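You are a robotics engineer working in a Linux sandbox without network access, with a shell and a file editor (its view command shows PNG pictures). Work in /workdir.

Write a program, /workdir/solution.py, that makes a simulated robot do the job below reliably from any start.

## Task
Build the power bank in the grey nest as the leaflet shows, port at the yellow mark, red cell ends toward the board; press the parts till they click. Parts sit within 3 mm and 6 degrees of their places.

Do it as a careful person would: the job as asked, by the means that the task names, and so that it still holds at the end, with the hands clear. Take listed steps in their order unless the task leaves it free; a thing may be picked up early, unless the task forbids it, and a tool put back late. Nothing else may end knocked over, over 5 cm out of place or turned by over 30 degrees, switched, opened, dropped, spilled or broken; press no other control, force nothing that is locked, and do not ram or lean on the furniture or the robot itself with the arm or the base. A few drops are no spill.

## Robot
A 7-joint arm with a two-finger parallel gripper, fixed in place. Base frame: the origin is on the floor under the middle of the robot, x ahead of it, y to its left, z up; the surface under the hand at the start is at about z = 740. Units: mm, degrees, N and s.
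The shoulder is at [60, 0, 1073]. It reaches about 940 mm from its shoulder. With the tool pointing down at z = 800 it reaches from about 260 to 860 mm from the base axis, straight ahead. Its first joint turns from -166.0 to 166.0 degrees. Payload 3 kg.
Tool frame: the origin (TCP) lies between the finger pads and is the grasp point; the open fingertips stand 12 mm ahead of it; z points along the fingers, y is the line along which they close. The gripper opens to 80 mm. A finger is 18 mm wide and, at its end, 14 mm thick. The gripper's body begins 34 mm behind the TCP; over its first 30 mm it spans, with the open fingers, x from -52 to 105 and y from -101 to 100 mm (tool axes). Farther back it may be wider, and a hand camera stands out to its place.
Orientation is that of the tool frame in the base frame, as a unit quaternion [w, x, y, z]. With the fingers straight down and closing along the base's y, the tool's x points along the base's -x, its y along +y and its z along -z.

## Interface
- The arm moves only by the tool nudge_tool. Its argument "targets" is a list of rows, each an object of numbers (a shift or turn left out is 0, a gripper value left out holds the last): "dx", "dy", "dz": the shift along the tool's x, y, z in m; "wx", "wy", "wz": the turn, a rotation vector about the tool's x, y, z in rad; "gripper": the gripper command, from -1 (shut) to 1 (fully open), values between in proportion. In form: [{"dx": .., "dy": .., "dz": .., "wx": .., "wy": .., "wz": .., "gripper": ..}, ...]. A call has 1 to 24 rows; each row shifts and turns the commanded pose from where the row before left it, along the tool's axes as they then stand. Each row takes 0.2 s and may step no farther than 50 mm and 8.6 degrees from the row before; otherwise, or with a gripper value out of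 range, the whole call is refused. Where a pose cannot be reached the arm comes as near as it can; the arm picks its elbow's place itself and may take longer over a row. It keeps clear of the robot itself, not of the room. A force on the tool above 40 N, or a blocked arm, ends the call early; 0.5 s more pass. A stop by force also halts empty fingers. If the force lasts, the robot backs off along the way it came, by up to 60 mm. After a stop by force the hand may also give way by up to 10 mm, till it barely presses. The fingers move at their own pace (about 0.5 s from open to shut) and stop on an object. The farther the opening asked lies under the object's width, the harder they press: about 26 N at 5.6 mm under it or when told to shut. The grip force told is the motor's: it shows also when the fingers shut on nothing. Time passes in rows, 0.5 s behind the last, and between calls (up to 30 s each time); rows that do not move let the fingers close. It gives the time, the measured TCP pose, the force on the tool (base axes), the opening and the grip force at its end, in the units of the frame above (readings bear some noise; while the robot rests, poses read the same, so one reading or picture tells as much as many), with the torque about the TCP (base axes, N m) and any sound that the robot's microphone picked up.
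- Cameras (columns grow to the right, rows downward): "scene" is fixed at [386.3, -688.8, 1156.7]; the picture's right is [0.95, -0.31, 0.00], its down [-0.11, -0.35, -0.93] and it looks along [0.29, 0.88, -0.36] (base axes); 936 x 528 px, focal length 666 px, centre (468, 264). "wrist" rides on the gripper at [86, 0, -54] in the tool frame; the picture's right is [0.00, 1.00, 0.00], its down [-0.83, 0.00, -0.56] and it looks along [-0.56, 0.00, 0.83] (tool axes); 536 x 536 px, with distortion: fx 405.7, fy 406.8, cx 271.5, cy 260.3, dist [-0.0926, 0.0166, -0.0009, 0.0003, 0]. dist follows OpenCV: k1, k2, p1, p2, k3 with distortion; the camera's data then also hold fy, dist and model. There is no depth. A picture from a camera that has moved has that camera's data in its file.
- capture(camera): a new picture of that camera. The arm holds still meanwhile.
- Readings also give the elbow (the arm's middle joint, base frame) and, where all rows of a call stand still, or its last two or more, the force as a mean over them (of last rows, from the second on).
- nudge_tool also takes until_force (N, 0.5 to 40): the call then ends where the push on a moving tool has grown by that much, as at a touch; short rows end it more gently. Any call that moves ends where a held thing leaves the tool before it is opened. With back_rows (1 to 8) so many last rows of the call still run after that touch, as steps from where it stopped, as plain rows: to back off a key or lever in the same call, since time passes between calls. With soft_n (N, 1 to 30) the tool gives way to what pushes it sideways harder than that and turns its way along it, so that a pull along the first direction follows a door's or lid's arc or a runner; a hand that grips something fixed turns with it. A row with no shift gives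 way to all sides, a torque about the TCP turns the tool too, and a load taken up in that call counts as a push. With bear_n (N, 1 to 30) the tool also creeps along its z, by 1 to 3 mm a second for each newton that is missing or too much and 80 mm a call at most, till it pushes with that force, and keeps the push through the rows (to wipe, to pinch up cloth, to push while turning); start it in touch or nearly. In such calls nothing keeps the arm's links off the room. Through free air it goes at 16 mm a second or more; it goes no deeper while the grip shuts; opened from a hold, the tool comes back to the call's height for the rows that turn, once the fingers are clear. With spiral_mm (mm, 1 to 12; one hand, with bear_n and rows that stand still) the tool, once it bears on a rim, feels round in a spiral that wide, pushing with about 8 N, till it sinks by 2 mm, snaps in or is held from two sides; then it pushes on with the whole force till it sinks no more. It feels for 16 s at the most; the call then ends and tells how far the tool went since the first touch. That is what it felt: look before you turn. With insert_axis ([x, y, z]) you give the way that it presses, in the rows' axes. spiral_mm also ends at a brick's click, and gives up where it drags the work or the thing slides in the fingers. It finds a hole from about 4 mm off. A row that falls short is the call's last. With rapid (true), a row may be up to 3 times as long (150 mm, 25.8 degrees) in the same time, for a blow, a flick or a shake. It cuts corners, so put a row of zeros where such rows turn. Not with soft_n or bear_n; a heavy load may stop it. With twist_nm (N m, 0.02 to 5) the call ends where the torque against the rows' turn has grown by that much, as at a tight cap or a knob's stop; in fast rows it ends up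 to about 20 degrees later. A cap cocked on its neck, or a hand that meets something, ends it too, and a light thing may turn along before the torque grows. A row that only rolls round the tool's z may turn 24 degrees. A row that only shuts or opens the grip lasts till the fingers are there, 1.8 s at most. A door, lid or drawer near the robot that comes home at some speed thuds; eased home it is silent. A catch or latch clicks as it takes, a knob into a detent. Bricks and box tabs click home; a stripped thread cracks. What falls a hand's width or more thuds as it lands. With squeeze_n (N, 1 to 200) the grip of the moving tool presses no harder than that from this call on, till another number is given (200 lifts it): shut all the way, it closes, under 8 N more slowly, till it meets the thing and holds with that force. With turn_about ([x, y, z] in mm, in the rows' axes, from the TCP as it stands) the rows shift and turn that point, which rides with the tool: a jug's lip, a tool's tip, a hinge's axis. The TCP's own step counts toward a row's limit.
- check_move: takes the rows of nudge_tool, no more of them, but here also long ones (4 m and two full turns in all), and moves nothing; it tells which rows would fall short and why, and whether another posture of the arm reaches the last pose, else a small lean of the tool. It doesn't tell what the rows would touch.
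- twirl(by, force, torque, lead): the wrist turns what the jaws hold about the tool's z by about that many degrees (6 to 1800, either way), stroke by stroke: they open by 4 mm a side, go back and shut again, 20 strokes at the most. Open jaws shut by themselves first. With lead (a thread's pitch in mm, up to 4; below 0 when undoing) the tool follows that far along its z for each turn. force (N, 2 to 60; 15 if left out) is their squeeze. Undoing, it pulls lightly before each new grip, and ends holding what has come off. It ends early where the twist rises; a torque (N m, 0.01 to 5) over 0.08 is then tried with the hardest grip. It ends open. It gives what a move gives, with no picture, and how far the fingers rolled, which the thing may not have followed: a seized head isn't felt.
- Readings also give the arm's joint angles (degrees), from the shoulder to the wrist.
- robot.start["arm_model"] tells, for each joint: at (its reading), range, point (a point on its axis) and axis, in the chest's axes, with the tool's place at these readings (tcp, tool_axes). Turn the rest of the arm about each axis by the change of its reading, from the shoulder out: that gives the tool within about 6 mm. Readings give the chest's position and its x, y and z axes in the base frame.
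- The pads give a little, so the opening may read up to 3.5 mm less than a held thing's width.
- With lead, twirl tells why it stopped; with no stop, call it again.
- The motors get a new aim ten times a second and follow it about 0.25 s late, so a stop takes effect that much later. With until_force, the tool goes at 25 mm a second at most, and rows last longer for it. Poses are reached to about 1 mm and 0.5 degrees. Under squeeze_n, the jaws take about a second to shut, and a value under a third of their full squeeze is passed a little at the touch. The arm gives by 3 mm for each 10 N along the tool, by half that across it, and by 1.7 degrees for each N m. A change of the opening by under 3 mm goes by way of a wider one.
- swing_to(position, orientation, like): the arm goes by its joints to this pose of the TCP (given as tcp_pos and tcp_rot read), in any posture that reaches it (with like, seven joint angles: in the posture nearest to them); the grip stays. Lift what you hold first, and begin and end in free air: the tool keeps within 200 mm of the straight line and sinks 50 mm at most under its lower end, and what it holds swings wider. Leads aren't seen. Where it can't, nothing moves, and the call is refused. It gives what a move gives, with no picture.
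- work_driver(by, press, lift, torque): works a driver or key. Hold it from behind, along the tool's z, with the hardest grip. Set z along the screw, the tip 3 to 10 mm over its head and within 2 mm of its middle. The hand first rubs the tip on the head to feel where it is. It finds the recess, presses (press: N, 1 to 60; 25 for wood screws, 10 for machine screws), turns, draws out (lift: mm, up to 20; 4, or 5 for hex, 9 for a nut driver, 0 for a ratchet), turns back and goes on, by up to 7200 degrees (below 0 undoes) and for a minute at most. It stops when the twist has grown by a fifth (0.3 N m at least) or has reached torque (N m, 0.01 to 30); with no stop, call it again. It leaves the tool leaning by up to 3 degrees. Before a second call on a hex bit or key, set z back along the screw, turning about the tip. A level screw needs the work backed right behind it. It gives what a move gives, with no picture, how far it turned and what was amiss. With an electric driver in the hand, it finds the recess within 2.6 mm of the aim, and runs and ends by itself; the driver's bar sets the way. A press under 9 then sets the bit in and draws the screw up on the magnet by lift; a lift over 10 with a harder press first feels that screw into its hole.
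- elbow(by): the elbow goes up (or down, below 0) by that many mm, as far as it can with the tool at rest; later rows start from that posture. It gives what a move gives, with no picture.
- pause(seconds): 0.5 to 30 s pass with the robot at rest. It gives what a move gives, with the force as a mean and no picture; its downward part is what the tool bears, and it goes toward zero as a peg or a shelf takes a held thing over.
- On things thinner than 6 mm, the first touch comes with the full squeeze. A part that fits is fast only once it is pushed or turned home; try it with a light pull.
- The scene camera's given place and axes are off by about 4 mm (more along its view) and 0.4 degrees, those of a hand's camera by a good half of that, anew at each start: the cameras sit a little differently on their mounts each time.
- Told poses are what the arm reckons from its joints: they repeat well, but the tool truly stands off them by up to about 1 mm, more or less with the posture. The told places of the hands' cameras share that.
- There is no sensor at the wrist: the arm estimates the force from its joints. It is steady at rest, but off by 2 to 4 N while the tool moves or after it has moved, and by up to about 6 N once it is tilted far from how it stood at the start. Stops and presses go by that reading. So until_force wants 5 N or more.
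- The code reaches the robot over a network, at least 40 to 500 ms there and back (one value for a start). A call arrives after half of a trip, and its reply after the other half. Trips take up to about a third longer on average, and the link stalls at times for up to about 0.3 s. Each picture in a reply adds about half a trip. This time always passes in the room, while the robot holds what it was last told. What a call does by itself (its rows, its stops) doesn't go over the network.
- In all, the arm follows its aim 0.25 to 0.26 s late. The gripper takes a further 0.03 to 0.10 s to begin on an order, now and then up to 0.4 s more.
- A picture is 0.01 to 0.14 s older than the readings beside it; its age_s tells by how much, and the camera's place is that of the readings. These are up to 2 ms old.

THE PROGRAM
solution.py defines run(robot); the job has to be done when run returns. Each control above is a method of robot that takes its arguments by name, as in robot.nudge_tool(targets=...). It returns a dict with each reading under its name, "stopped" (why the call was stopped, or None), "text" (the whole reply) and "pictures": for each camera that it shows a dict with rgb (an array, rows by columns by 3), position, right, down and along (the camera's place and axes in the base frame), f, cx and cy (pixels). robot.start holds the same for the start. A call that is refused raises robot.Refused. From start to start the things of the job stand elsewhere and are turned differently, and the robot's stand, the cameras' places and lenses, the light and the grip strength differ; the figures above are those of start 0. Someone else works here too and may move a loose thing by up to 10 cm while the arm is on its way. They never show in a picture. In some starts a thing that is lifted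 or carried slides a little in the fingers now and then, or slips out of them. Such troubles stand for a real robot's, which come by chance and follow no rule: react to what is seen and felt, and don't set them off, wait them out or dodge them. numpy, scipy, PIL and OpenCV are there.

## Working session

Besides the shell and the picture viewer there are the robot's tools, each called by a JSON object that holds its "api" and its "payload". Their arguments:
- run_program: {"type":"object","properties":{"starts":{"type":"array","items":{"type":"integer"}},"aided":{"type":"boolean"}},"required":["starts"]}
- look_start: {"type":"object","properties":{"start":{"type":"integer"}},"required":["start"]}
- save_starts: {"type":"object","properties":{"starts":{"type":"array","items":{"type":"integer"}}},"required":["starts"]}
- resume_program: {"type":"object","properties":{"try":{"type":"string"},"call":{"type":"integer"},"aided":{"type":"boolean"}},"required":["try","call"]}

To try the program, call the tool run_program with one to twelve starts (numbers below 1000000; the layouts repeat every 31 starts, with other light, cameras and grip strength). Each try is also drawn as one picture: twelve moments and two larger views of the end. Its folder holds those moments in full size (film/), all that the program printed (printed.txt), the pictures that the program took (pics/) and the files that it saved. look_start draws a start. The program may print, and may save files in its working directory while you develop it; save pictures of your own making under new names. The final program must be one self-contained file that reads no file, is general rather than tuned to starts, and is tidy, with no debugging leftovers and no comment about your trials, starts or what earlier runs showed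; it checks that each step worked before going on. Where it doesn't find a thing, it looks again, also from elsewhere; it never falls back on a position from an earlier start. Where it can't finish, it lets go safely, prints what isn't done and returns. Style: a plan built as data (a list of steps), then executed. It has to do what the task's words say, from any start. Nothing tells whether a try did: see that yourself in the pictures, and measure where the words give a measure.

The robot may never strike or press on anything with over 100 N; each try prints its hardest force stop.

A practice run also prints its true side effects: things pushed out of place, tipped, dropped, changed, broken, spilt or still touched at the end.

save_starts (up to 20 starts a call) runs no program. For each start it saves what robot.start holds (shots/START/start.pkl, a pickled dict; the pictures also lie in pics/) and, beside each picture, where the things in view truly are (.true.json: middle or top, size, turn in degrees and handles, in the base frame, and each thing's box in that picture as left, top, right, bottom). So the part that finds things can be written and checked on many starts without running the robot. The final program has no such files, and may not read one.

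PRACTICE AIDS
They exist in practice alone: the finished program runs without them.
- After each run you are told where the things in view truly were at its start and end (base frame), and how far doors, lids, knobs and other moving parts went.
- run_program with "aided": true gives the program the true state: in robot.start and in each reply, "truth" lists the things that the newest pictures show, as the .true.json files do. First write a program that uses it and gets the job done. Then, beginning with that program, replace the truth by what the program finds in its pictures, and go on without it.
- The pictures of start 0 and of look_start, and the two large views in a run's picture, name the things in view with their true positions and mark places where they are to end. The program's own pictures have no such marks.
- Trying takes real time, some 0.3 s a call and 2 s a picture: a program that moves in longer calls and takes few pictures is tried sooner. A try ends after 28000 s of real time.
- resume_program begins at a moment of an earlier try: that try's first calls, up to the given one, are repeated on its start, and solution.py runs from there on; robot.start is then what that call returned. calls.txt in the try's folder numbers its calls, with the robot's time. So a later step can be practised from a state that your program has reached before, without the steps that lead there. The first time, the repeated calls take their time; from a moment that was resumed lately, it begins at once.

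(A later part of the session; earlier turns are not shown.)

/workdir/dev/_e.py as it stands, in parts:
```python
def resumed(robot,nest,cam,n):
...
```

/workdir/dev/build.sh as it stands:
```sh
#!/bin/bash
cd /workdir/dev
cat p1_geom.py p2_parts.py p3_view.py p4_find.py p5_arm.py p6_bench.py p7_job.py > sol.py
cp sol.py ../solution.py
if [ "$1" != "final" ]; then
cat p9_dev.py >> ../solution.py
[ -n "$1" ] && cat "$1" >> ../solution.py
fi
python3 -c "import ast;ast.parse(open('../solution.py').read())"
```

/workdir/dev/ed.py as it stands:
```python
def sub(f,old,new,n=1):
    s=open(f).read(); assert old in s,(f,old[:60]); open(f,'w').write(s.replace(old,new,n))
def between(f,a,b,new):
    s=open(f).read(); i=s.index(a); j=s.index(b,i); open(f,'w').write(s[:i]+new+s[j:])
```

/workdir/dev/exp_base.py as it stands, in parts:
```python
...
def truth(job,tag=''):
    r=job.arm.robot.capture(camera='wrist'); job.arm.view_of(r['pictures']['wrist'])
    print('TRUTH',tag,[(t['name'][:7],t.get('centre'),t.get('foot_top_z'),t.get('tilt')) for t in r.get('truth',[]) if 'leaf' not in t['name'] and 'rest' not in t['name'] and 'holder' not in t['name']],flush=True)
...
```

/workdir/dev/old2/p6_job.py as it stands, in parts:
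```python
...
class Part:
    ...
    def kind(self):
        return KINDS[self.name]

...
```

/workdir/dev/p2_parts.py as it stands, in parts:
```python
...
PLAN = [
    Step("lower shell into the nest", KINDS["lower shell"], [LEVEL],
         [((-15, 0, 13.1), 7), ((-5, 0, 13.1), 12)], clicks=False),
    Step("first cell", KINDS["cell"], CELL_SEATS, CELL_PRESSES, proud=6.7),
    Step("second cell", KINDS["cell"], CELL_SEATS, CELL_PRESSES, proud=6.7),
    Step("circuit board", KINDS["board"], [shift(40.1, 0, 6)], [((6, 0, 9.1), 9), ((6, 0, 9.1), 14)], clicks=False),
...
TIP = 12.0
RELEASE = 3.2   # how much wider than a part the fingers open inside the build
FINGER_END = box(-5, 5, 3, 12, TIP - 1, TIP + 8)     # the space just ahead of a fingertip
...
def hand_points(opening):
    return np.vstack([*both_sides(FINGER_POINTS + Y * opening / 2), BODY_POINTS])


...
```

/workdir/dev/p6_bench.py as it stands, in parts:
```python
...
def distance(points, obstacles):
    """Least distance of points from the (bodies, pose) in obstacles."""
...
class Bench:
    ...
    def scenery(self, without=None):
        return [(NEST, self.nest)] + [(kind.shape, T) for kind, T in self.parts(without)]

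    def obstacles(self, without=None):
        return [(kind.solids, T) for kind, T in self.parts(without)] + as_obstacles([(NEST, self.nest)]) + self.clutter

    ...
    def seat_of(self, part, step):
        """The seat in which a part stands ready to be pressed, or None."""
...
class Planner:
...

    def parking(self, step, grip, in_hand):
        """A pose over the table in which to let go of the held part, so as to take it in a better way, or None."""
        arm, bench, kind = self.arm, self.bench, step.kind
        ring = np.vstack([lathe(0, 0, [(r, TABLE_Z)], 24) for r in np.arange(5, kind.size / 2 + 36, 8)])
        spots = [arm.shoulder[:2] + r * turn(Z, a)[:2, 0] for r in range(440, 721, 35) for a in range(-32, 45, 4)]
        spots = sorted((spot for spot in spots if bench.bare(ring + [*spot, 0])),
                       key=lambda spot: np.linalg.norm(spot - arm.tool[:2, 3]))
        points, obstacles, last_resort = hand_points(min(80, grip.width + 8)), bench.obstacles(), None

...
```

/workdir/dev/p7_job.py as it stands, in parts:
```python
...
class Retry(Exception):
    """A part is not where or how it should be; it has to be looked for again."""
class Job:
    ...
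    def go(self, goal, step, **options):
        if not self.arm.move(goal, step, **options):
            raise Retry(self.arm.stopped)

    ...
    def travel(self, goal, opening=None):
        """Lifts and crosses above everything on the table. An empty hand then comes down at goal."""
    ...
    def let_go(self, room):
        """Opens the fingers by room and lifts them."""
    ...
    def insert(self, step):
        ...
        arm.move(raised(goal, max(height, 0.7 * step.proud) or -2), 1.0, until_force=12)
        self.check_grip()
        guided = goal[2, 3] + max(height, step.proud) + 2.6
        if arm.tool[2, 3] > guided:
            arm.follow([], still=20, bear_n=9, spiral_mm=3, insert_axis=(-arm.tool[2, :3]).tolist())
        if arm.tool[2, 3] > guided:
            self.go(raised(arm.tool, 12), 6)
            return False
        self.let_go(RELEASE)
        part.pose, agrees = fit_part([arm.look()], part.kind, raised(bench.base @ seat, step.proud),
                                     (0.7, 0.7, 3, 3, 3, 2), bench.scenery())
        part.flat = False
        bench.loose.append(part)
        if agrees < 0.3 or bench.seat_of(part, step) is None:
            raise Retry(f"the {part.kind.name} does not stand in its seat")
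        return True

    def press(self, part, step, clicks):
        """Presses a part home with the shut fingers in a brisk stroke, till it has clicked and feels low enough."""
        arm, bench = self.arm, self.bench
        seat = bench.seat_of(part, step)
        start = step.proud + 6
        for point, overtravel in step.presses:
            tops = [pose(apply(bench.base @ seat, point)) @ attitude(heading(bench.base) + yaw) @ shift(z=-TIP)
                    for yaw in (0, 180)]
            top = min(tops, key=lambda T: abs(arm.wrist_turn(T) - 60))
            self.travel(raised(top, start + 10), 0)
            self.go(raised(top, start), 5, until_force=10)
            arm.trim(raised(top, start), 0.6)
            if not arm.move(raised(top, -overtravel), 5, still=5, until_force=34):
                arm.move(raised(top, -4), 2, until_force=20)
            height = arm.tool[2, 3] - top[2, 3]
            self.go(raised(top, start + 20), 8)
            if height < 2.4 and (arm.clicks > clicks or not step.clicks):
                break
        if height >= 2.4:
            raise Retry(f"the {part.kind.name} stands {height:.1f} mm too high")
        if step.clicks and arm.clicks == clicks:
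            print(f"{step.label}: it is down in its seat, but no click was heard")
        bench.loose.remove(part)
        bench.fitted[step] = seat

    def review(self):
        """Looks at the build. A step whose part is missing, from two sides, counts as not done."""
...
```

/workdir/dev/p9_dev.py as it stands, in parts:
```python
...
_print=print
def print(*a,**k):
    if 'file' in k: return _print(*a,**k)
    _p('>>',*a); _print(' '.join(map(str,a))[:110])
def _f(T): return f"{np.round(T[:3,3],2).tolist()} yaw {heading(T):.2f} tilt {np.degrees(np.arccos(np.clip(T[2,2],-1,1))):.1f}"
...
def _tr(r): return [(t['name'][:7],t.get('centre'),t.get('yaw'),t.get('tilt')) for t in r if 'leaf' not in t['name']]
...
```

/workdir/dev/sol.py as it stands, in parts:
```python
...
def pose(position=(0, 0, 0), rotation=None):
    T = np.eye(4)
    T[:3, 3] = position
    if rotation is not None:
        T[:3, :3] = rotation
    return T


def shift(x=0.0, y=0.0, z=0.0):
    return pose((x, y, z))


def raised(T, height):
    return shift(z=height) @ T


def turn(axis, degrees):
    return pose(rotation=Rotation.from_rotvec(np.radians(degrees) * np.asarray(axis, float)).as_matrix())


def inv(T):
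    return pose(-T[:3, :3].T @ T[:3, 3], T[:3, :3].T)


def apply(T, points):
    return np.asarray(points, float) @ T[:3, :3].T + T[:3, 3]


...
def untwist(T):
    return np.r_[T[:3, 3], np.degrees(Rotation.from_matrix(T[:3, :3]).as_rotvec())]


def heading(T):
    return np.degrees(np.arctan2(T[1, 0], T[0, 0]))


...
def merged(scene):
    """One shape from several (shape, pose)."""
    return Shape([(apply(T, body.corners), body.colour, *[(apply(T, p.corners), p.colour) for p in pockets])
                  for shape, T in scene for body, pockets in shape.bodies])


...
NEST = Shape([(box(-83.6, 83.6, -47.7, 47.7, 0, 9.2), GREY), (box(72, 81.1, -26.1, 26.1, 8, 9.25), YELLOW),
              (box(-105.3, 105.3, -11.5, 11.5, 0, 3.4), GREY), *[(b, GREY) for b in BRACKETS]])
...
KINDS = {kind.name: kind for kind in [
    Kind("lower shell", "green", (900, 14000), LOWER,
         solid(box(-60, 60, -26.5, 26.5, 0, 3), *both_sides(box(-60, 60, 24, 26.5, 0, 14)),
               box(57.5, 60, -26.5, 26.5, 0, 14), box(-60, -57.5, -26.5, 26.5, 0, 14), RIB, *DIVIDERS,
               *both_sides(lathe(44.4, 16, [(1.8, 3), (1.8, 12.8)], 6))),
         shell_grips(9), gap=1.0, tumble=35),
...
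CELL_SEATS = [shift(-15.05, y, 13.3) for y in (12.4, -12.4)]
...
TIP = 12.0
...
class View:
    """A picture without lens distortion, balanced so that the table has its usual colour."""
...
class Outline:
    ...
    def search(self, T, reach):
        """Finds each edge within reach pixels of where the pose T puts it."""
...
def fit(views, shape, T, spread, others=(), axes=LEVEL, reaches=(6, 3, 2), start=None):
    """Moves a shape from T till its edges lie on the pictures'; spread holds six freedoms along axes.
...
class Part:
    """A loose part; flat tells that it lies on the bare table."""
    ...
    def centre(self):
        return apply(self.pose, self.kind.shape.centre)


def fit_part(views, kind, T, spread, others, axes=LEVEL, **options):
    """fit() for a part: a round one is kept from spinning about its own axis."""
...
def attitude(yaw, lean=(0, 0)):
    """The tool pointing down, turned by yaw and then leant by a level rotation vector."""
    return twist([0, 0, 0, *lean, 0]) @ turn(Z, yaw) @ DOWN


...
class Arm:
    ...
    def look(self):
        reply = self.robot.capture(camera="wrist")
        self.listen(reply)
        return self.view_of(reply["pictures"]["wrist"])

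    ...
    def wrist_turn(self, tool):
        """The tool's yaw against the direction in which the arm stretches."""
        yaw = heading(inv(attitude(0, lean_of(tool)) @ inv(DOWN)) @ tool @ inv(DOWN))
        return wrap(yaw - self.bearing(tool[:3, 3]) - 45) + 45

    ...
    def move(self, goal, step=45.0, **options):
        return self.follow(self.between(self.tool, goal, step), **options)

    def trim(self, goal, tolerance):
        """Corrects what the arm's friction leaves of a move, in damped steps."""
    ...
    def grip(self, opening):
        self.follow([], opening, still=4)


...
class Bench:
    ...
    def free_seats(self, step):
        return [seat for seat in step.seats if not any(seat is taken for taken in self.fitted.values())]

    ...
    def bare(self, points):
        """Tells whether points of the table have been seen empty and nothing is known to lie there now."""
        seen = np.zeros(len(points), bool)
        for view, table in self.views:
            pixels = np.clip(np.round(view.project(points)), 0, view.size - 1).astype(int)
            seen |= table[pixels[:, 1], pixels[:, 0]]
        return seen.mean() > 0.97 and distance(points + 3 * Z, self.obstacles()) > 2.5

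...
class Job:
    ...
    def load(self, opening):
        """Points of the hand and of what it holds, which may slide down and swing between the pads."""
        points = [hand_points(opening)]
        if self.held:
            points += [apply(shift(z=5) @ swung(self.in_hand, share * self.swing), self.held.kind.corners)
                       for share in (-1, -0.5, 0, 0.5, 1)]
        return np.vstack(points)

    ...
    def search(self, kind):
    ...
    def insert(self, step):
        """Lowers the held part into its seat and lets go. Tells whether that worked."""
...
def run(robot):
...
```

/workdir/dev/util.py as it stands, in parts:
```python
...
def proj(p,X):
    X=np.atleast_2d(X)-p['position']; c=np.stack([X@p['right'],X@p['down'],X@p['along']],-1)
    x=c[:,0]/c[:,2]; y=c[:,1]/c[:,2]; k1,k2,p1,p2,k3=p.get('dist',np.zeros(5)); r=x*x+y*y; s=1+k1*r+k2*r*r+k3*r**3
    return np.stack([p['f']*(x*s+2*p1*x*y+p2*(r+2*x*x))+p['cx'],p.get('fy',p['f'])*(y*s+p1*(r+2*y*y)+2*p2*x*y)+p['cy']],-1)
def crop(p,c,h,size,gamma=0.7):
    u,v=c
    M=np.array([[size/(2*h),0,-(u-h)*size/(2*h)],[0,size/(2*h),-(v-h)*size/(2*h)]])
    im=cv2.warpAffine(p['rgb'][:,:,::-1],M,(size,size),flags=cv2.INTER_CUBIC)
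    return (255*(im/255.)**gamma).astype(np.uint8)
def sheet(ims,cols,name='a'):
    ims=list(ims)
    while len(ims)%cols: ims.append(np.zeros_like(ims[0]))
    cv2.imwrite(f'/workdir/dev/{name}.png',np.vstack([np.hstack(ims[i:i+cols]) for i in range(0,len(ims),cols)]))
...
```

View /workdir/dev/a.png

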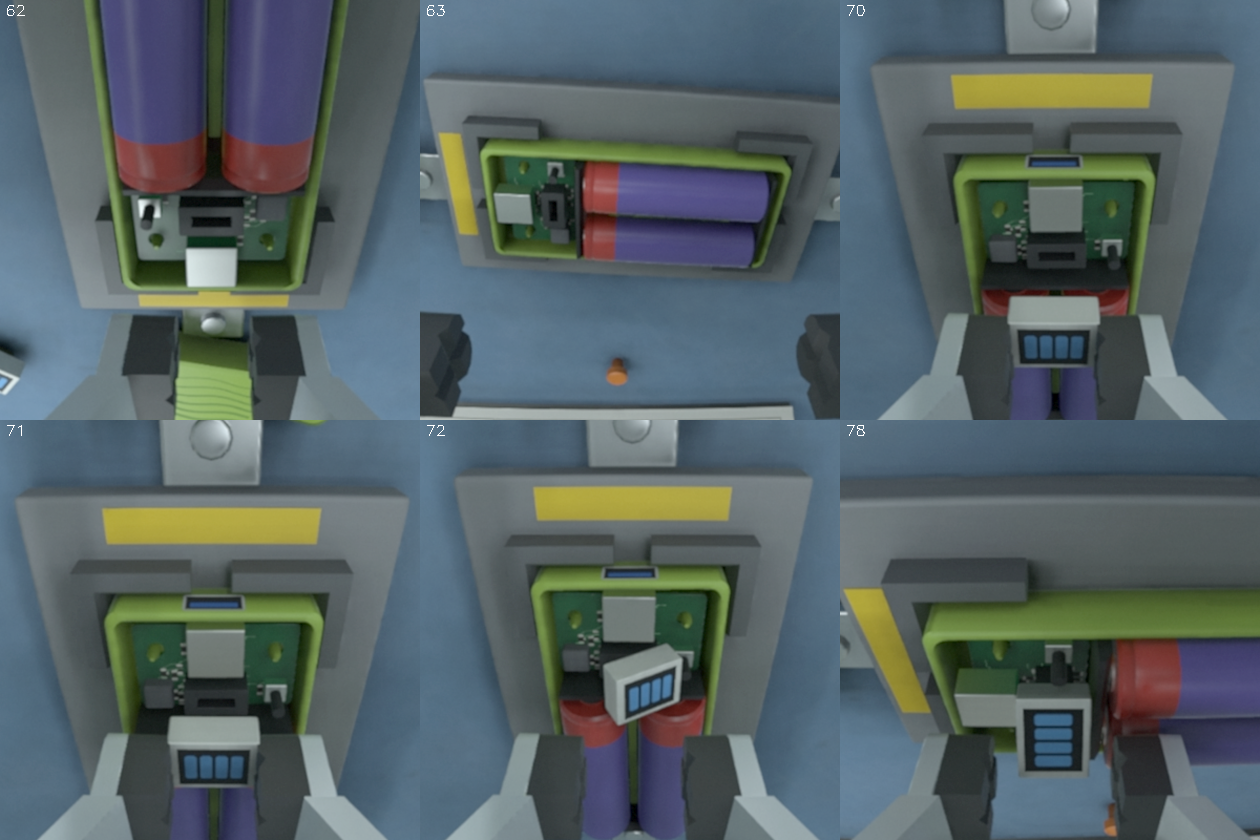

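```bash
cd /workdir/dev; python3 - <<'E'
from ed import *
between('p7_job.py','''        self.let_go(RELEASE)
''','''    def press(self''','''        self.release(step, seat)
        return True

    def release(self, step, seat):
        """Lets go of the held part in its seat and looks at it. If it leans there, the pads set it upright."""
        arm, bench, part, down = self.arm, self.bench, self.held, self.arm.tool
        room, part.flat = self.planner.elbow_room(raised(down, -2), self.grip), False
        for last in (room == RELEASE, True):
            self.let_go(room)
            part.pose, agrees = fit_part([arm.look()], part.kind, raised(bench.base @ seat, step.proud),
                                         (0.7, 0.7, 3, 3, 3, 2), bench.scenery())
            if agrees > 0.3 and bench.seat_of(part, step) is not None:
                bench.loose.append(part)
                return
            if last or not arm.move(down, 4, until_force=8):
                raise Retry(f"the {part.kind.name} does not stand in its seat")
            arm.grip(0)
            self.held = part

''')
sub('p7_job.py','self.planner.elbow_room(','self.planner.room_to_open(')
sub('p6_bench.py','''    def parking(self''','''    def room_to_open(self, tool, grip):
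        """How much wider than the held part the fingers can open there."""
        return next((room for room in (16, 8) if distance(apply(tool, hand_points(min(80, grip.width + room))),
                                                          self.bench.obstacles()) > 1), RELEASE)

    def parking(self''')
sub('p2_parts.py',"RELEASE = 3.2   # how much wider than a part the fingers open inside the build","RELEASE = 3.2   # how much wider than a part the fingers must at least be able to open")
E
grep -n "45[0-3]\.[0-9] s" ../runs/037_start51/calls.txt; grep CAL ../runs/037_start51/log.txt
cat > exp3a.py <<'E'
def EXP(robot):
    job=resumed(robot,(679.09,41.15,741.18,-90.03),CAM,4)
    b=job.bench; b.base=shift(678.33,40.3,751.15)@turn(Z,-90.25); arm=job.arm
    step=PLAN[4]; k=step.kind
    job.grip=k.grips[0]; down=pose((679.0,7.7,785.7),arm.tool[:3,:3])
    _print('room',job.planner.room_to_open(raised(down,-2),job.grip))
    arm.grip(36); _print(arm.move(down,4,until_force=8)); arm.grip(0); arm.look(); _print(arm.opening,arm.force)
    part=job.held=Part(k,b.base@step.seats[0])
    try:
        job.release(step,step.seats[0]@turn(Z,180)); _print('released',_f(part.pose))
        job.press(part,step,0); _print('pressed',arm.clicks); arm.look()
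    except Retry as e: _print(e)
    _print(_tr(arm.truth))
E
(echo "CAM=$(grep CAL ../runs/037_start51/log.txt | python3 -c "import sys,re;l=sys.stdin.read();print([float(x) for x in re.findall(r'\[(.*?)\]',l)[1].split()])")"; cat exp3.py exp3a.py) > _e.py; head -1 _e.py; ./build.sh _e.py
```

```text
212:212 451.9 s nudge_tool
213:213 452.3 s capture
CAL [679.32, 40.66, 741.55] yaw -90.03 tilt 0.1 [ 0.76  3.26  3.92  0.01 -0.32 -0.06] 0.78
CAM=[0.76, 3.26, 3.92, 0.01, -0.32, -0.06]
```

{"api": "resume_program", "payload": {"try": "037_start51", "call": 213, "aided": true}}

```text
start 51: the program ran to its end; ended at 473 s after 11 calls; force stops 0; side effects: bank display is still touched; picture: runs/038_start51/film.png
truly, at the start (base frame, mm): lower shell middle [530.0, 73.0, 749.0], turned 4.0 degrees; circuit board middle [577.0, -21.0, 746.0], turned 68.0 degrees; battery cell middle [685.0, 406.0, 750.0], turned 17.0 degrees; battery cell middle [878.0, 258.0, 751.0], turned 100.0 degrees; display module middle [588.0, -82.0, 747.0], turned -128.0 degrees; upper shell middle [667.0, -124.0, 749.0], turned -104.0 degrees; push button middle [812.0, 38.0, 747.0], turned -98.0 degrees; small parts holder middle [640.0, -260.0, 744.0], turned -90.0 degrees
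truly, at the end (base frame, mm): lower shell middle [679.0, 40.0, 759.0], turned -90.0 degrees; circuit board middle [679.0, 0.0, 762.0], turned -88.0 degrees; battery cell middle [692.0, 55.0, 763.0], turned -90.0 degrees; battery cell middle [667.0, 55.0, 763.0], turned -90.0 degrees; display module middle [677.0, 8.0, 769.0], turned -91.0 degrees; upper shell middle [667.0, -124.0, 749.0], turned -104.0 degrees; push button middle [812.0, 38.0, 747.0], turned -98.0 degrees; cell rest middle [742.0, 220.0, 743.0], turned -79.0 degrees; small parts holder middle [640.0, -260.0, 744.0], turned -90.0 degrees; power bank leaflet middle [965.0, -39.0, 873.0], turned -85.0 degrees
room 16
True
9.5 [-8.9 -1.2  9.7]
the display has left the hand
[('lower s', [679.0, 40.0, 759.0], -90.0, 0), ('circuit', [679.0, 0.0, 762.0], -88.0, 0), ('battery', [692.0, 55.0, 763.0], -90.0, 11), ('battery', [667.0, 55.0, 763.0], -90.0, 156), ('display', [677.0, 8.0, 769.0], -91.0, 13), ('upper s', [667.0, -124.0, 749.0], -104.0, 0), ('push bu', [812.0, 38.0, 747.0], -98.0, 0), ('cell re', [742.0, 220.0, 743.0], -79.0, 0), ('small p', [640.0, -260.0, 744.0], -90.0, 0)]
```

```bash
cd /workdir/dev; python3 - <<'E'
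from ed import *
between('p7_job.py','''        self.release(step, seat)
''','''    def review(self''','''        self.let_go(self.planner.room_to_open(raised(arm.tool, -2), self.grip))
        self.settle(part, step, seat)
        return True

    def settle(self, part, step, seat):
        """Looks at a part that has been let go in its seat. If it leans there, a light push sets it upright."""
        bench = self.bench
        for last in (False, True):
            part.pose, agrees = fit_part([self.arm.look()], part.kind, raised(bench.base @ seat, step.proud),
                                         (0.7, 0.7, 3, 3, 3, 2), bench.scenery())
            if agrees > 0.3 and bench.seat_of(part, step) is not None:
                part.flat = False
                bench.loose.append(part)
                return
            if last or agrees < 0.3:
                raise Retry(f"the {part.kind.name} does not stand in its seat")
            top = self.hover(seat, step.presses[0][0], step.proud + 10)
            self.arm.move(raised(top, step.proud - 2.5), 1, until_force=8)
            self.go(raised(top, step.proud + 26), 8)

    def hover(self, seat, point, height):
        """Brings the shut fingertips to a height over a point of a seated part. Returns the pose that touches it."""
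        arm, base = self.arm, self.bench.base
        top = min((pose(apply(base @ seat, point)) @ attitude(heading(base) + yaw) @ shift(z=-TIP) for yaw in (0, 180)),
                  key=lambda T: abs(arm.wrist_turn(T) - 60))
        self.travel(raised(top, height + 10), 0)
        self.go(raised(top, height), 5, until_force=10)
        arm.trim(raised(top, height), 0.6)
        return top

    def press(self, part, step, clicks):
        """Presses a part home in a brisk stroke, till it has clicked and feels low enough."""
        arm, bench = self.arm, self.bench
        seat = bench.seat_of(part, step)
        for point, overtravel in step.presses:
            top = self.hover(seat, point, step.proud + 6)
            if not arm.move(raised(top, -overtravel), 5, still=5, until_force=34):
                arm.move(raised(top, -4), 2, until_force=20)
            height = arm.tool[2, 3] - top[2, 3]
            self.go(raised(top, step.proud + 26), 8)
            if height < 2.4 and (arm.clicks > clicks or not step.clicks):
                break
        if height >= 2.4:
            raise Retry(f"the {part.kind.name} stands {height:.1f} mm too high")
        if step.clicks and arm.clicks == clicks:
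            print(f"{step.label}: it is down in its seat, but no click was heard")
        bench.loose.remove(part)
        bench.fitted[step] = seat

''')
E
cat > exp3a.py <<'E'
def EXP(robot):
    job=resumed(robot,(679.09,41.15,741.18,-90.03),CAM,4)
    b=job.bench; b.base=shift(678.33,40.3,751.15)@turn(Z,-90.25); arm=job.arm
    step=PLAN[4]; k=step.kind
    part=Part(k,b.base@step.seats[0])
    try:
        job.settle(part,step,step.seats[0]@turn(Z,180)); _print('released',_f(part.pose),_tr(arm.truth))
        job.press(part,step,0); _print('pressed',arm.clicks); arm.look()
    except Retry as e: _print(e)
    _print(_tr(arm.truth))
E
(echo "CAM=[0.76, 3.26, 3.92, 0.01, -0.32, -0.06]"; cat exp3.py exp3a.py) > _e.py; ./build.sh _e.py
```

```text
(no output)
```

{"api": "resume_program", "payload": {"try": "037_start51", "call": 213, "aided": true}}

```text
start 51: the program ran to its end; ended at 455 s after 3 calls; force stops 0; side effects: none; picture: runs/039_start51/film.png
truly, at the start (base frame, mm): lower shell middle [530.0, 73.0, 749.0], turned 4.0 degrees; circuit board middle [577.0, -21.0, 746.0], turned 68.0 degrees; battery cell middle [685.0, 406.0, 750.0], turned 17.0 degrees; battery cell middle [878.0, 258.0, 751.0], turned 100.0 degrees; display module middle [588.0, -82.0, 747.0], turned -128.0 degrees; upper shell middle [667.0, -124.0, 749.0], turned -104.0 degrees; push button middle [812.0, 38.0, 747.0], turned -98.0 degrees; small parts holder middle [640.0, -260.0, 744.0], turned -90.0 degrees
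truly, at the end (base frame, mm): lower shell middle [680.0, 40.0, 759.0], turned -89.0 degrees; circuit board middle [681.0, -1.0, 762.0], turned -91.0 degrees; battery cell middle [692.0, 55.0, 763.0], turned -89.0 degrees; battery cell middle [667.0, 55.0, 763.0], turned -90.0 degrees; display module middle [678.0, 7.0, 770.0], turned -90.0 degrees; upper shell middle [667.0, -124.0, 749.0], turned -104.0 degrees; push button middle [812.0, 38.0, 747.0], turned -98.0 degrees; cell rest middle [742.0, 220.0, 743.0], turned -79.0 degrees; small parts holder middle [640.0, -260.0, 744.0], turned -90.0 degrees; power bank leaflet middle [965.0, -39.0, 873.0], turned -85.0 degrees
the display does not stand in its seat
[('lower s', [680.0, 40.0, 759.0], -89.0, 0), ('circuit', [681.0, -1.0, 762.0], -91.0, 0), ('battery', [692.0, 55.0, 763.0], -89.0, 11), ('battery', [667.0, 55.0, 763.0], -90.0, 156), ('display', [678.0, 7.0, 770.0], -90.0, 29), ('upper s', [667.0, -124.0, 749.0], -104.0, 0), ('push bu', [812.0, 38.0, 747.0], -98.0, 0), ('cell re', [742.0, 220.0, 743.0], -79.0, 0), ('small p', [640.0, -260.0, 744.0], -90.0, 0)]
```

```bash
cd /workdir/dev; python3 - <<'E'
from ed import *
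sub('p7_job.py',"            if last or agrees < 0.3:\n","            if last:\n")
E
./build.sh _e.py
```

```text
(no output)
```

{"api": "resume_program", "payload": {"try": "037_start51", "call": 213, "aided": true}}

```text
start 51: the program ran to its end; ended at 466 s after 8 calls; force stops 0; side effects: none; picture: runs/040_start51/film.png
truly, at the start (base frame, mm): lower shell middle [530.0, 73.0, 749.0], turned 4.0 degrees; circuit board middle [577.0, -21.0, 746.0], turned 68.0 degrees; battery cell middle [685.0, 406.0, 750.0], turned 17.0 degrees; battery cell middle [878.0, 258.0, 751.0], turned 100.0 degrees; display module middle [588.0, -82.0, 747.0], turned -128.0 degrees; upper shell middle [667.0, -124.0, 749.0], turned -104.0 degrees; push button middle [812.0, 38.0, 747.0], turned -98.0 degrees; small parts holder middle [640.0, -260.0, 744.0], turned -90.0 degrees
truly, at the end (base frame, mm): lower shell middle [679.0, 40.0, 759.0], turned -90.0 degrees; circuit board middle [679.0, -1.0, 762.0], turned -88.0 degrees; battery cell middle [692.0, 55.0, 763.0], turned -90.0 degrees; battery cell middle [667.0, 55.0, 763.0], turned -90.0 degrees; display module middle [677.0, 7.0, 769.0], turned -90.0 degrees; upper shell middle [667.0, -124.0, 749.0], turned -104.0 degrees; push button middle [812.0, 38.0, 747.0], turned -98.0 degrees; cell rest middle [742.0, 220.0, 743.0], turned -79.0 degrees; small parts holder middle [640.0, -260.0, 744.0], turned -90.0 degrees; power bank leaflet middle [965.0, -39.0, 873.0], turned -85.0 degrees
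the display does not stand in its seat
[('lower s', [679.0, 40.0, 759.0], -90.0, 0), ('circuit', [679.0, -1.0, 762.0], -88.0, 0), ('battery', [692.0, 55.0, 763.0], -90.0, 11), ('battery', [667.0, 55.0, 763.0], -90.0, 156), ('display', [677.0, 7.0, 769.0], -90.0, 11), ('upper s', [667.0, -124.0, 749.0], -104.0, 0), ('push bu', [812.0, 38.0, 747.0], -98.0, 0), ('cell re', [742.0, 220.0, 743.0], -79.0, 0), ('small p', [640.0, -260.0, 744.0], -90.0, 0)]
```

```bash
cd /workdir/dev; cat ../runs/040_start51/log.txt | cut -c1-200 | tail -12; cat > exp3a.py <<'E'
def EXP(robot):
    job=resumed(robot,(679.09,41.15,741.18,-90.03),CAM,4)
    b=job.bench; b.base=shift(678.33,40.3,751.15)@turn(Z,-90.25); arm=job.arm
    step=PLAN[4]; k=step.kind
    part=Part(k,raised(b.base@step.seats[0],3)); b.loose.append(part)
    try:
        job.press(part,step,0); _print('pressed',arm.clicks); arm.look()
    except Retry as e: _print(e); arm.look()
    _print(_tr(arm.truth)[:5])
E
(echo "CAM=[0.76, 3.26, 3.92, 0.01, -0.32, -0.06]"; cat exp3.py exp3a.py) > _e.py; ./build.sh _e.py
```

```text
  PIC 0 dbias [-0.78  0.54  0.05]
  PIC 1 dbias [-0.  0. -0.]
    fit settle display pic 1 q 0.20 d [0.08, 2.81, -3.01, -1.02, -9.51, 2.24] -> [679.43, 10.46, 760.53] yaw 91.90 tilt 9.6
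  t457.0 travel n2 at [677.8, 8.2, 809.5] err [-0.4, -0.5, 0.0, -0.2, -0.1, -0.2] F [1.1, -0.9, 0.2] op 0.0  J [-6, 35, 7, 111, -8, 34, -84]
  t459.1 hover n3 at [678.2, 9.1, 800.1] err [0.0, 0.4, 0.6, -0.2, -0.1, -0.2] F [-0.1, -0.3, 0.7] op 0.0 {'until_force': 10}
  t463.4 settle n14 at [680.3, 9.6, 790.0] err [2.1, 0.9, 3.0, 0.4, -0.2, 0.3] F [3.5, -0.4, 6.0] op 0.0 {'until_force': 8}
  t465.6 settle n4 at [676.4, 8.6, 812.5] err [-1.8, -0.1, -3.0, -0.1, 0.2, -0.2] F [-0.2, -0.5, -0.1] op 0.0 
  PIC 2 dbias [-0.18 -0.49 -0.12]
    fit settle display pic 2 q 0.54 d [1.32, 0.41, -0.26, 2.22, -10.41, 0.93] -> [680.77, 8.44, 763.31] yaw 90.88 tilt 10.6
```

{"api": "resume_program", "payload": {"try": "037_start51", "call": 213, "aided": true}}

```text
start 51: the program ran to its end; ended at 464 s after 7 calls; force stops 0; side effects: none; picture: runs/041_start51/film.png
truly, at the start (base frame, mm): lower shell middle [530.0, 73.0, 749.0], turned 4.0 degrees; circuit board middle [577.0, -21.0, 746.0], turned 68.0 degrees; battery cell middle [685.0, 406.0, 750.0], turned 17.0 degrees; battery cell middle [878.0, 258.0, 751.0], turned 100.0 degrees; display module middle [588.0, -82.0, 747.0], turned -128.0 degrees; upper shell middle [667.0, -124.0, 749.0], turned -104.0 degrees; push button middle [812.0, 38.0, 747.0], turned -98.0 degrees; small parts holder middle [640.0, -260.0, 744.0], turned -90.0 degrees
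truly, at the end (base frame, mm): lower shell middle [679.0, 40.0, 759.0], turned -90.0 degrees; circuit board middle [679.0, -1.0, 762.0], turned -88.0 degrees; battery cell middle [692.0, 55.0, 763.0], turned -90.0 degrees; battery cell middle [667.0, 55.0, 763.0], turned -90.0 degrees; display module middle [678.0, 7.0, 766.0], turned -90.0 degrees; upper shell middle [667.0, -124.0, 749.0], turned -104.0 degrees; push button middle [812.0, 38.0, 747.0], turned -98.0 degrees; cell rest middle [742.0, 220.0, 743.0], turned -79.0 degrees; small parts holder middle [640.0, -260.0, 744.0], turned -90.0 degrees; power bank leaflet middle [965.0, -39.0, 873.0], turned -85.0 degrees
pressed 1
[('lower s', [679.0, 40.0, 759.0], -90.0, 0), ('circuit', [679.0, -1.0, 762.0], -88.0, 0), ('battery', [692.0, 55.0, 763.0], -90.0, 11), ('battery', [667.0, 55.0, 763.0], -90.0, 156), ('display', [678.0, 7.0, 766.0], -90.0, 0)]
```

```bash
cd /workdir/dev; python3 - <<'E'
from ed import *
between('p6_bench.py','''        for seat in self.free_seats(step):
            for S in part.kind.symmetries:''','''    def bare(''','''        middle = pose(part.kind.shape.centre)
        for seat, S in product(self.free_seats(step), part.kind.symmetries):
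            error = untwist(inv(self.base @ seat @ middle) @ part.pose @ S @ middle)
            if np.linalg.norm(error[:2]) < 2.5 and error[2] < step.proud + 2.5 and np.linalg.norm(error[3:]) < 15:
                return seat
        return None

''')
E
python3 - <<'E'
import sys; sys.path.insert(0,'/workdir/dev')
import subprocess; subprocess.run(['./build.sh'])
from sol import *
for k in KINDS.values(): print(k.name,k.shape.centre.round(2))
E
```

```text
lower shell [0.   0.   8.85]
upper shell [ 0.   0.  11.2]
cell [-0.12  0.    0.  ]
board [0.12 0.   6.07]
display [0. 0. 7.]
button [0.  0.  6.7]
```

{"api": "run_program", "payload": {"starts": [51,62,63,64,65,66,67,68], "aided": true}}

```text
start 51: the program ran to its end; ended at 654 s after 302 calls; force stops 0; side effects: none; picture: runs/042_start51/film.png
truly, at the start (base frame, mm): lower shell middle [530.0, 73.0, 749.0], turned 4.0 degrees; circuit board middle [577.0, -21.0, 746.0], turned 68.0 degrees; battery cell middle [685.0, 406.0, 750.0], turned 17.0 degrees; battery cell middle [878.0, 258.0, 751.0], turned 100.0 degrees; display module middle [588.0, -82.0, 747.0], turned -128.0 degrees; upper shell middle [667.0, -124.0, 749.0], turned -104.0 degrees; push button middle [812.0, 38.0, 747.0], turned -98.0 degrees; small parts holder middle [640.0, -260.0, 744.0], turned -90.0 degrees
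truly, at the end (base frame, mm): lower shell middle [681.0, 39.0, 759.0], turned -90.0 degrees; display module middle [680.0, 7.0, 766.0], turned -90.0 degrees; upper shell middle [681.0, 39.0, 769.0], turned -90.0 degrees; push button middle [664.0, 8.0, 776.0], turned -60.0 degrees; cell rest middle [741.0, 220.0, 743.0], turned -79.0 degrees; small parts holder middle [640.0, -260.0, 744.0], turned -90.0 degrees; power bank leaflet middle [965.0, -39.0, 873.0], turned -85.0 degrees
lower shell into the nest: the lower shell is no longer where it was
The power bank is built.

start 62: the program ran to its end; ended at 569 s after 295 calls; force stops 0; side effects: none; picture: runs/042_start62/film.png
truly, at the start (base frame, mm): lower shell middle [603.0, 339.0, 749.0], turned -137.0 degrees; circuit board middle [605.0, -47.0, 746.0], turned -137.0 degrees; battery cell middle [840.0, 288.0, 750.0], turned -11.0 degrees; battery cell middle [711.0, 444.0, 750.0], turned -80.0 degrees; display module middle [587.0, 126.0, 747.0], turned -2.0 degrees; upper shell middle [781.0, -25.0, 749.0], turned 136.0 degrees; push button middle [664.0, -243.0, 747.0], turned 67.0 degrees
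truly, at the end (base frame, mm): lower shell middle [679.0, 140.0, 759.0], turned -90.0 degrees; display module middle [678.0, 107.0, 766.0], turned 90.0 degrees; upper shell middle [680.0, 140.0, 769.0], turned -90.0 degrees; push button middle [663.0, 108.0, 776.0], turned 141.0 degrees; small parts holder middle [640.0, -160.0, 744.0], turned -90.0 degrees; cell rest middle [755.0, 360.0, 743.0], turned -90.0 degrees; power bank leaflet middle [980.0, 38.0, 873.0], turned -90.0 degrees
upper shell: the upper shell is no longer where it was
The power bank is built.

start 63: the program ran to its end; ended at 493 s after 263 calls; force stops 0; side effects: none; picture: runs/042_start63/film.png
truly, at the start (base frame, mm): lower shell middle [512.0, 296.0, 749.0], turned -59.0 degrees; circuit board middle [578.0, 23.0, 746.0], turned -138.0 degrees; battery cell middle [763.0, 316.0, 750.0], turned 67.0 degrees; battery cell middle [800.0, 186.0, 750.0], turned 106.0 degrees; display module middle [755.0, 50.0, 747.0], turned -131.0 degrees; upper shell middle [734.0, -115.0, 749.0], turned -112.0 degrees; push button middle [795.0, 63.0, 747.0], turned 34.0 degrees; small parts holder middle [640.0, -110.0, 744.0], turned -90.0 degrees
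truly, at the end (base frame, mm): lower shell middle [681.0, 190.0, 759.0], turned -90.0 degrees; display module middle [681.0, 157.0, 766.0], turned -90.0 degrees; upper shell middle [681.0, 190.0, 769.0], turned -90.0 degrees; push button middle [664.0, 158.0, 776.0], turned 76.0 degrees; small parts holder middle [640.0, -110.0, 744.0], turned -90.0 degrees; cell rest middle [755.0, 410.0, 743.0], turned -90.0 degrees; power bank leaflet middle [967.0, 164.0, 873.0], turned -86.0 degrees
The power bank is built.

start 64: the program ran to its end; ended at 519 s after 285 calls; force stops 0; side effects: none; picture: runs/042_start64/film.png
truly, at the start (base frame, mm): lower shell middle [542.0, 151.0, 749.0], turned 167.0 degrees; circuit board middle [575.0, -55.0, 746.0], turned -39.0 degrees; battery cell middle [711.0, 224.0, 752.0], turned -132.0 degrees; battery cell middle [823.0, 371.0, 750.0], turned 165.0 degrees; display module middle [765.0, -7.0, 747.0], turned -143.0 degrees; upper shell middle [700.0, -138.0, 749.0], turned -168.0 degrees; push button middle [532.0, -187.0, 747.0], turned 28.0 degrees
truly, at the end (base frame, mm): lower shell middle [680.0, 39.0, 759.0], turned -90.0 degrees; display module middle [679.0, 7.0, 766.0], turned -90.0 degrees; upper shell middle [681.0, 39.0, 769.0], turned -90.0 degrees; push button middle [664.0, 8.0, 776.0], turned 88.0 degrees; cell rest middle [745.0, 272.0, 743.0], turned -118.0 degrees; small parts holder middle [640.0, -260.0, 744.0], turned -90.0 degrees; power bank leaflet middle [942.0, 105.0, 873.0], turned -86.0 degrees
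The power bank is built.

start 65: the program ran to its end; ended at 456 s after 268 calls; force stops 0; side effects: none; picture: runs/042_start65/film.png
truly, at the start (base frame, mm): lower shell middle [574.0, 408.0, 749.0], turned -136.0 degrees; circuit board middle [570.0, 86.0, 746.0], turned -96.0 degrees; battery cell middle [710.0, 319.0, 750.0], turned 160.0 degrees; battery cell middle [783.0, 204.0, 750.0], turned -90.0 degrees; display module middle [572.0, -118.0, 747.0], turned -27.0 degrees; upper shell middle [764.0, -8.0, 749.0], turned 93.0 degrees; push button middle [552.0, 193.0, 747.0], turned -155.0 degrees; small parts holder middle [640.0, -110.0, 744.0], turned -90.0 degrees
truly, at the end (base frame, mm): lower shell middle [680.0, 190.0, 759.0], turned -90.0 degrees; display module middle [680.0, 157.0, 766.0], turned 90.0 degrees; upper shell middle [680.0, 190.0, 769.0], turned -90.0 degrees; push button middle [664.0, 158.0, 776.0], turned -127.0 degrees; small parts holder middle [640.0, -110.0, 744.0], turned -90.0 degrees; cell rest middle [755.0, 410.0, 743.0], turned -90.0 degrees; power bank leaflet middle [958.0, 251.0, 873.0], turned -82.0 degrees
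lower shell into the nest: the lower shell is no longer where it was
The power bank is built.

start 66: the program ran to its end; ended at 487 s after 285 calls; force stops 0; side effects: none; picture: runs/042_start66/film.png
truly, at the start (base frame, mm): lower shell middle [659.0, 407.0, 749.0], turned -92.0 degrees; circuit board middle [559.0, -76.0, 746.0], turned 170.0 degrees; battery cell middle [767.0, 378.0, 754.0], turned -61.0 degrees; battery cell middle [863.0, 283.0, 750.0], turned -130.0 degrees; display module middle [557.0, 164.0, 747.0], turned -86.0 degrees; upper shell middle [514.0, 55.0, 749.0], turned -110.0 degrees; push button middle [653.0, 72.0, 747.0], turned -73.0 degrees
truly, at the end (base frame, mm): lower shell middle [730.0, 190.0, 759.0], turned -90.0 degrees; display module middle [728.0, 157.0, 766.0], turned -90.0 degrees; upper shell middle [730.0, 190.0, 769.0], turned -90.0 degrees; push button middle [713.0, 158.0, 776.0], turned -28.0 degrees; cell rest middle [785.0, 390.0, 743.0], turned -60.0 degrees; small parts holder middle [690.0, -110.0, 744.0], turned -90.0 degrees; power bank leaflet middle [1021.0, 178.0, 873.0], turned -93.0 degrees
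The power bank is built.

start 67: the program ran to its end; ended at 514 s after 260 calls; force stops 0; side effects: none; picture: runs/042_start67/film.png
truly, at the start (base frame, mm): lower shell middle [546.0, 201.0, 749.0], turned 62.0 degrees; circuit board middle [667.0, -45.0, 746.0], turned 100.0 degrees; battery cell middle [802.0, 180.0, 750.0], turned -23.0 degrees; battery cell middle [692.0, 334.0, 751.0], turned 130.0 degrees; display module middle [746.0, 34.0, 747.0], turned -164.0 degrees; upper shell middle [806.0, -39.0, 749.0], turned 173.0 degrees; push button middle [617.0, -23.0, 747.0], turned -118.0 degrees; cell rest middle [685.0, 416.0, 743.0], turned -81.0 degrees
truly, at the end (base frame, mm): lower shell middle [681.0, 139.0, 759.0], turned -90.0 degrees; display module middle [681.0, 107.0, 766.0], turned -90.0 degrees; upper shell middle [681.0, 139.0, 769.0], turned -90.0 degrees; push button middle [664.0, 108.0, 776.0], turned -48.0 degrees; small parts holder middle [640.0, -160.0, 744.0], turned -90.0 degrees; cell rest middle [685.0, 416.0, 743.0], turned -81.0 degrees; power bank leaflet middle [967.0, 224.0, 873.0], turned -92.0 degrees
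The power bank is built.

start 68: the program ran to its end; ended at 535 s after 285 calls; force stops 0; side effects: none; picture: runs/042_start68/film.png
truly, at the start (base frame, mm): lower shell middle [460.0, 191.0, 749.0], turned 145.0 degrees; circuit board middle [722.0, -71.0, 746.0], turned 157.0 degrees; battery cell middle [636.0, 419.0, 750.0], turned -41.0 degrees; battery cell middle [853.0, 240.0, 750.0], turned -123.0 degrees; display module middle [569.0, 23.0, 747.0], turned -58.0 degrees; upper shell middle [778.0, 74.0, 749.0], turned 72.0 degrees; push button middle [563.0, -32.0, 747.0], turned 0.0 degrees; small parts holder middle [640.0, -160.0, 744.0], turned -90.0 degrees
truly, at the end (base frame, mm): lower shell middle [680.0, 139.0, 759.0], turned -90.0 degrees; display module middle [680.0, 107.0, 766.0], turned -90.0 degrees; upper shell middle [681.0, 140.0, 769.0], turned -90.0 degrees; push button middle [664.0, 108.0, 776.0], turned 45.0 degrees; cell rest middle [736.0, 293.0, 743.0], turned -73.0 degrees; small parts holder middle [640.0, -160.0, 744.0], turned -90.0 degrees; power bank leaflet middle [980.0, 114.0, 873.0], turned -89.0 degrees
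lower shell into the nest: the lower shell is no longer where it was
first cell: stopped in row 3: the held thing left the tool; the commanded pose is now the measured one
The power bank is built.
```

```bash
cd /workdir/dev; export OMP_NUM_THREADS=1 OPENBLAS_NUM_THREADS=1; cat > x5.py <<'E'
import pickle,glob,re,sys
from sol import *
for d in sorted(sum([glob.glob(f'/workdir/runs/{p}*') for p in sys.argv[1:]],[])):
    P,L=pickle.load(open(d+'/dev.pkl','rb')); log=open(d+'/log.txt').read(); TR=dict(pickle.load(open(d+'/truth.pkl','rb'))[0])
    out=[]
    for label,n in (('circuit board',4),('display module',5)):
        m=re.search(r'DONE '+label+r' clicks (\d).*?PIC (\d+)',log,re.S)
        if not m: continue
        k=int(m[2]); v=View(P[k][0]); v.camera=v.told@P[k][2]; v.hand=[]
        base=[l[3] for l in L if l[2]=='whole' and l[0]<k][-1]; nest=[l[3] for l in L if l[2]=='nest' and l[0]<k][-1]
        seats=[PLAN[0].seats[0],*CELL_SEATS,PLAN[3].seats[0],PLAN[4].seats[0]][:n]; shapes=[s.kind.shape for s in PLAN[:n]]
        B,q=fit([v],merged(list(zip(shapes,seats))[:3]),base,(2,2,0.3,0.1,0.1,1),[(NEST,nest)],reaches=(6,4,3,2))
        o=[]
        for i in range(3,n):
            T=B@seats[i]; R,q=fit([v],shapes[i],T,(2,2,0.3,0.2,0.2,3),[(s,B@t) for j,(s,t) in enumerate(zip(shapes,seats)) if j!=i],reaches=(6,4,3,2))
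            e=untwist(inv(T)@R); o.append(f'{e[0]:+.1f},{e[1]:+.1f},{e[5]:+.1f}d q{q:.1f}')
        out.append(f'c{m[1]} '+' / '.join(o))
    print(d[-11:],' | '.join(out))
E
python3 x5.py 032 037 042
```

```text
032_start51 c2 -0.2,-0.9,+0.4d q0.6 | c3 +0.3,-1.0,-1.4d q0.7 / -0.1,+0.1,-0.4d q1.0
032_start54 c2 +0.5,-0.7,+0.3d q0.7 | c3 +0.4,-0.6,-0.2d q0.7 / +0.3,+0.3,+0.4d q0.9
032_start55 c2 +0.3,-0.6,-0.0d q0.6 | c3 +0.5,-0.7,-0.0d q0.7 / +0.4,+0.2,-0.3d q0.9
032_start56 c2 +0.6,-0.7,-0.5d q0.7 | c3 +0.9,-0.8,-0.8d q0.7 / +0.6,+0.0,+0.2d q0.9
032_start57 c2 +0.3,-0.7,-0.2d q0.7 | c3 +0.9,-0.8,-0.9d q0.7 / +0.7,+0.2,-0.4d q0.9
032_start58 c2 -0.0,-0.3,-0.5d q0.6 | c3 +0.5,-0.8,-1.1d q0.7 / +0.1,+0.3,-0.2d q1.0
032_start60 c2 +0.3,-0.5,-1.1d q0.7 | c3 +0.4,-0.8,+1.0d q0.7 / +0.2,-0.7,-0.4d q1.0
032_start61 c2 +0.3,-0.7,+0.0d q0.6 | c3 +0.9,-0.8,-0.7d q0.7 / +0.5,+0.1,+0.8d q1.0
037_start44 c2 +0.2,-0.5,+0.5d q0.7 | c3 +0.6,-0.6,-0.4d q0.7 / +0.6,+0.4,+0.1d q1.0
037_start50 c2 -0.2,-0.5,-0.6d q0.7 | c3 -0.3,+0.0,-0.2d q0.6 / -0.3,+0.9,+0.2d q1.0
037_start51 c2 +0.1,-0.7,+0.4d q0.6
037_start54 c2 +0.1,-0.5,+0.1d q0.7 | c3 +0.5,+0.5,-2.6d q0.7 / +0.2,+1.8,+0.1d q0.9
037_start57 c2 +0.2,-0.3,+0.5d q0.6 | c3 +0.0,-0.6,-1.1d q0.7 / -0.3,+0.4,+0.4d q0.9
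037_start61 c2 -0.2,-0.6,-0.1d q0.7 | c3 -0.1,-0.8,-0.6d q0.7 / -0.3,+0.2,-0.5d q1.0
042_start51 c2 -0.0,-0.8,-0.1d q0.6 | c3 +0.2,-0.9,-1.4d q0.7 / -0.2,+0.1,-0.1d q1.0
042_start62 c2 +0.3,-0.6,-0.6d q0.7 | c3 +0.4,-0.8,+0.9d q0.7 / +0.2,-0.8,-0.5d q1.0
042_start63 c2 +0.6,-0.1,+0.1d q0.7 | c3 +0.4,-0.5,-2.3d q0.7 / +0.2,+0.7,-0.6d q1.0
042_start64 c2 +0.4,-0.8,-0.1d q0.7 | c3 +0.3,-0.8,+1.4d q0.8 / +0.3,-1.0,+0.1d q0.9
042_start65 c2 +0.5,-0.8,+0.3d q0.6 | c3 +0.7,-0.8,-1.3d q0.6 / +0.1,+0.1,-0.7d q1.0
042_start66 c2 +0.7,-0.4,-0.2d q0.7 | c3 +0.5,-0.7,+0.6d q0.8 / +0.3,-0.6,+0.1d q0.8
042_start67 c2 +0.2,-0.8,+0.6d q0.7 | c3 +0.7,-0.6,+0.0d q0.7 / +0.5,+0.4,-0.6d q0.9
042_start68 c2 +0.6,-0.2,-0.5d q0.7 | c3 +0.6,-0.6,-0.7d q0.7 / +0.4,+0.7,+0.4d q1.0
```

```bash
cd /workdir/dev; export OMP_NUM_THREADS=1 OPENBLAS_NUM_THREADS=1; cat > x6.py <<'E'
from util import *
import re
ims=[]
for r in ('042_start62','042_start65','042_start63','042_start67'):
    P,L=load(r,'dev.pkl')
    ls=[l for l in L if l[2]=='display' and l[1] in('measure','settle')]
    for l in (ls[0],ls[-2],ls[-1]):
        p=P[l[0]][0]; c=proj(p,l[3][:3,3]+[0,0,9])[0]; d=np.linalg.norm(l[3][:3,3]-p['position'])
        ims.append(crop(p,c,17*405/d,300)); cv2.putText(ims[-1],f'{r[-2:]} {l[0]}',(5,15),0,.5,(255,255,255))
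sheet(ims,6)
E
python3 x6.py
```

```text
(no output)
```

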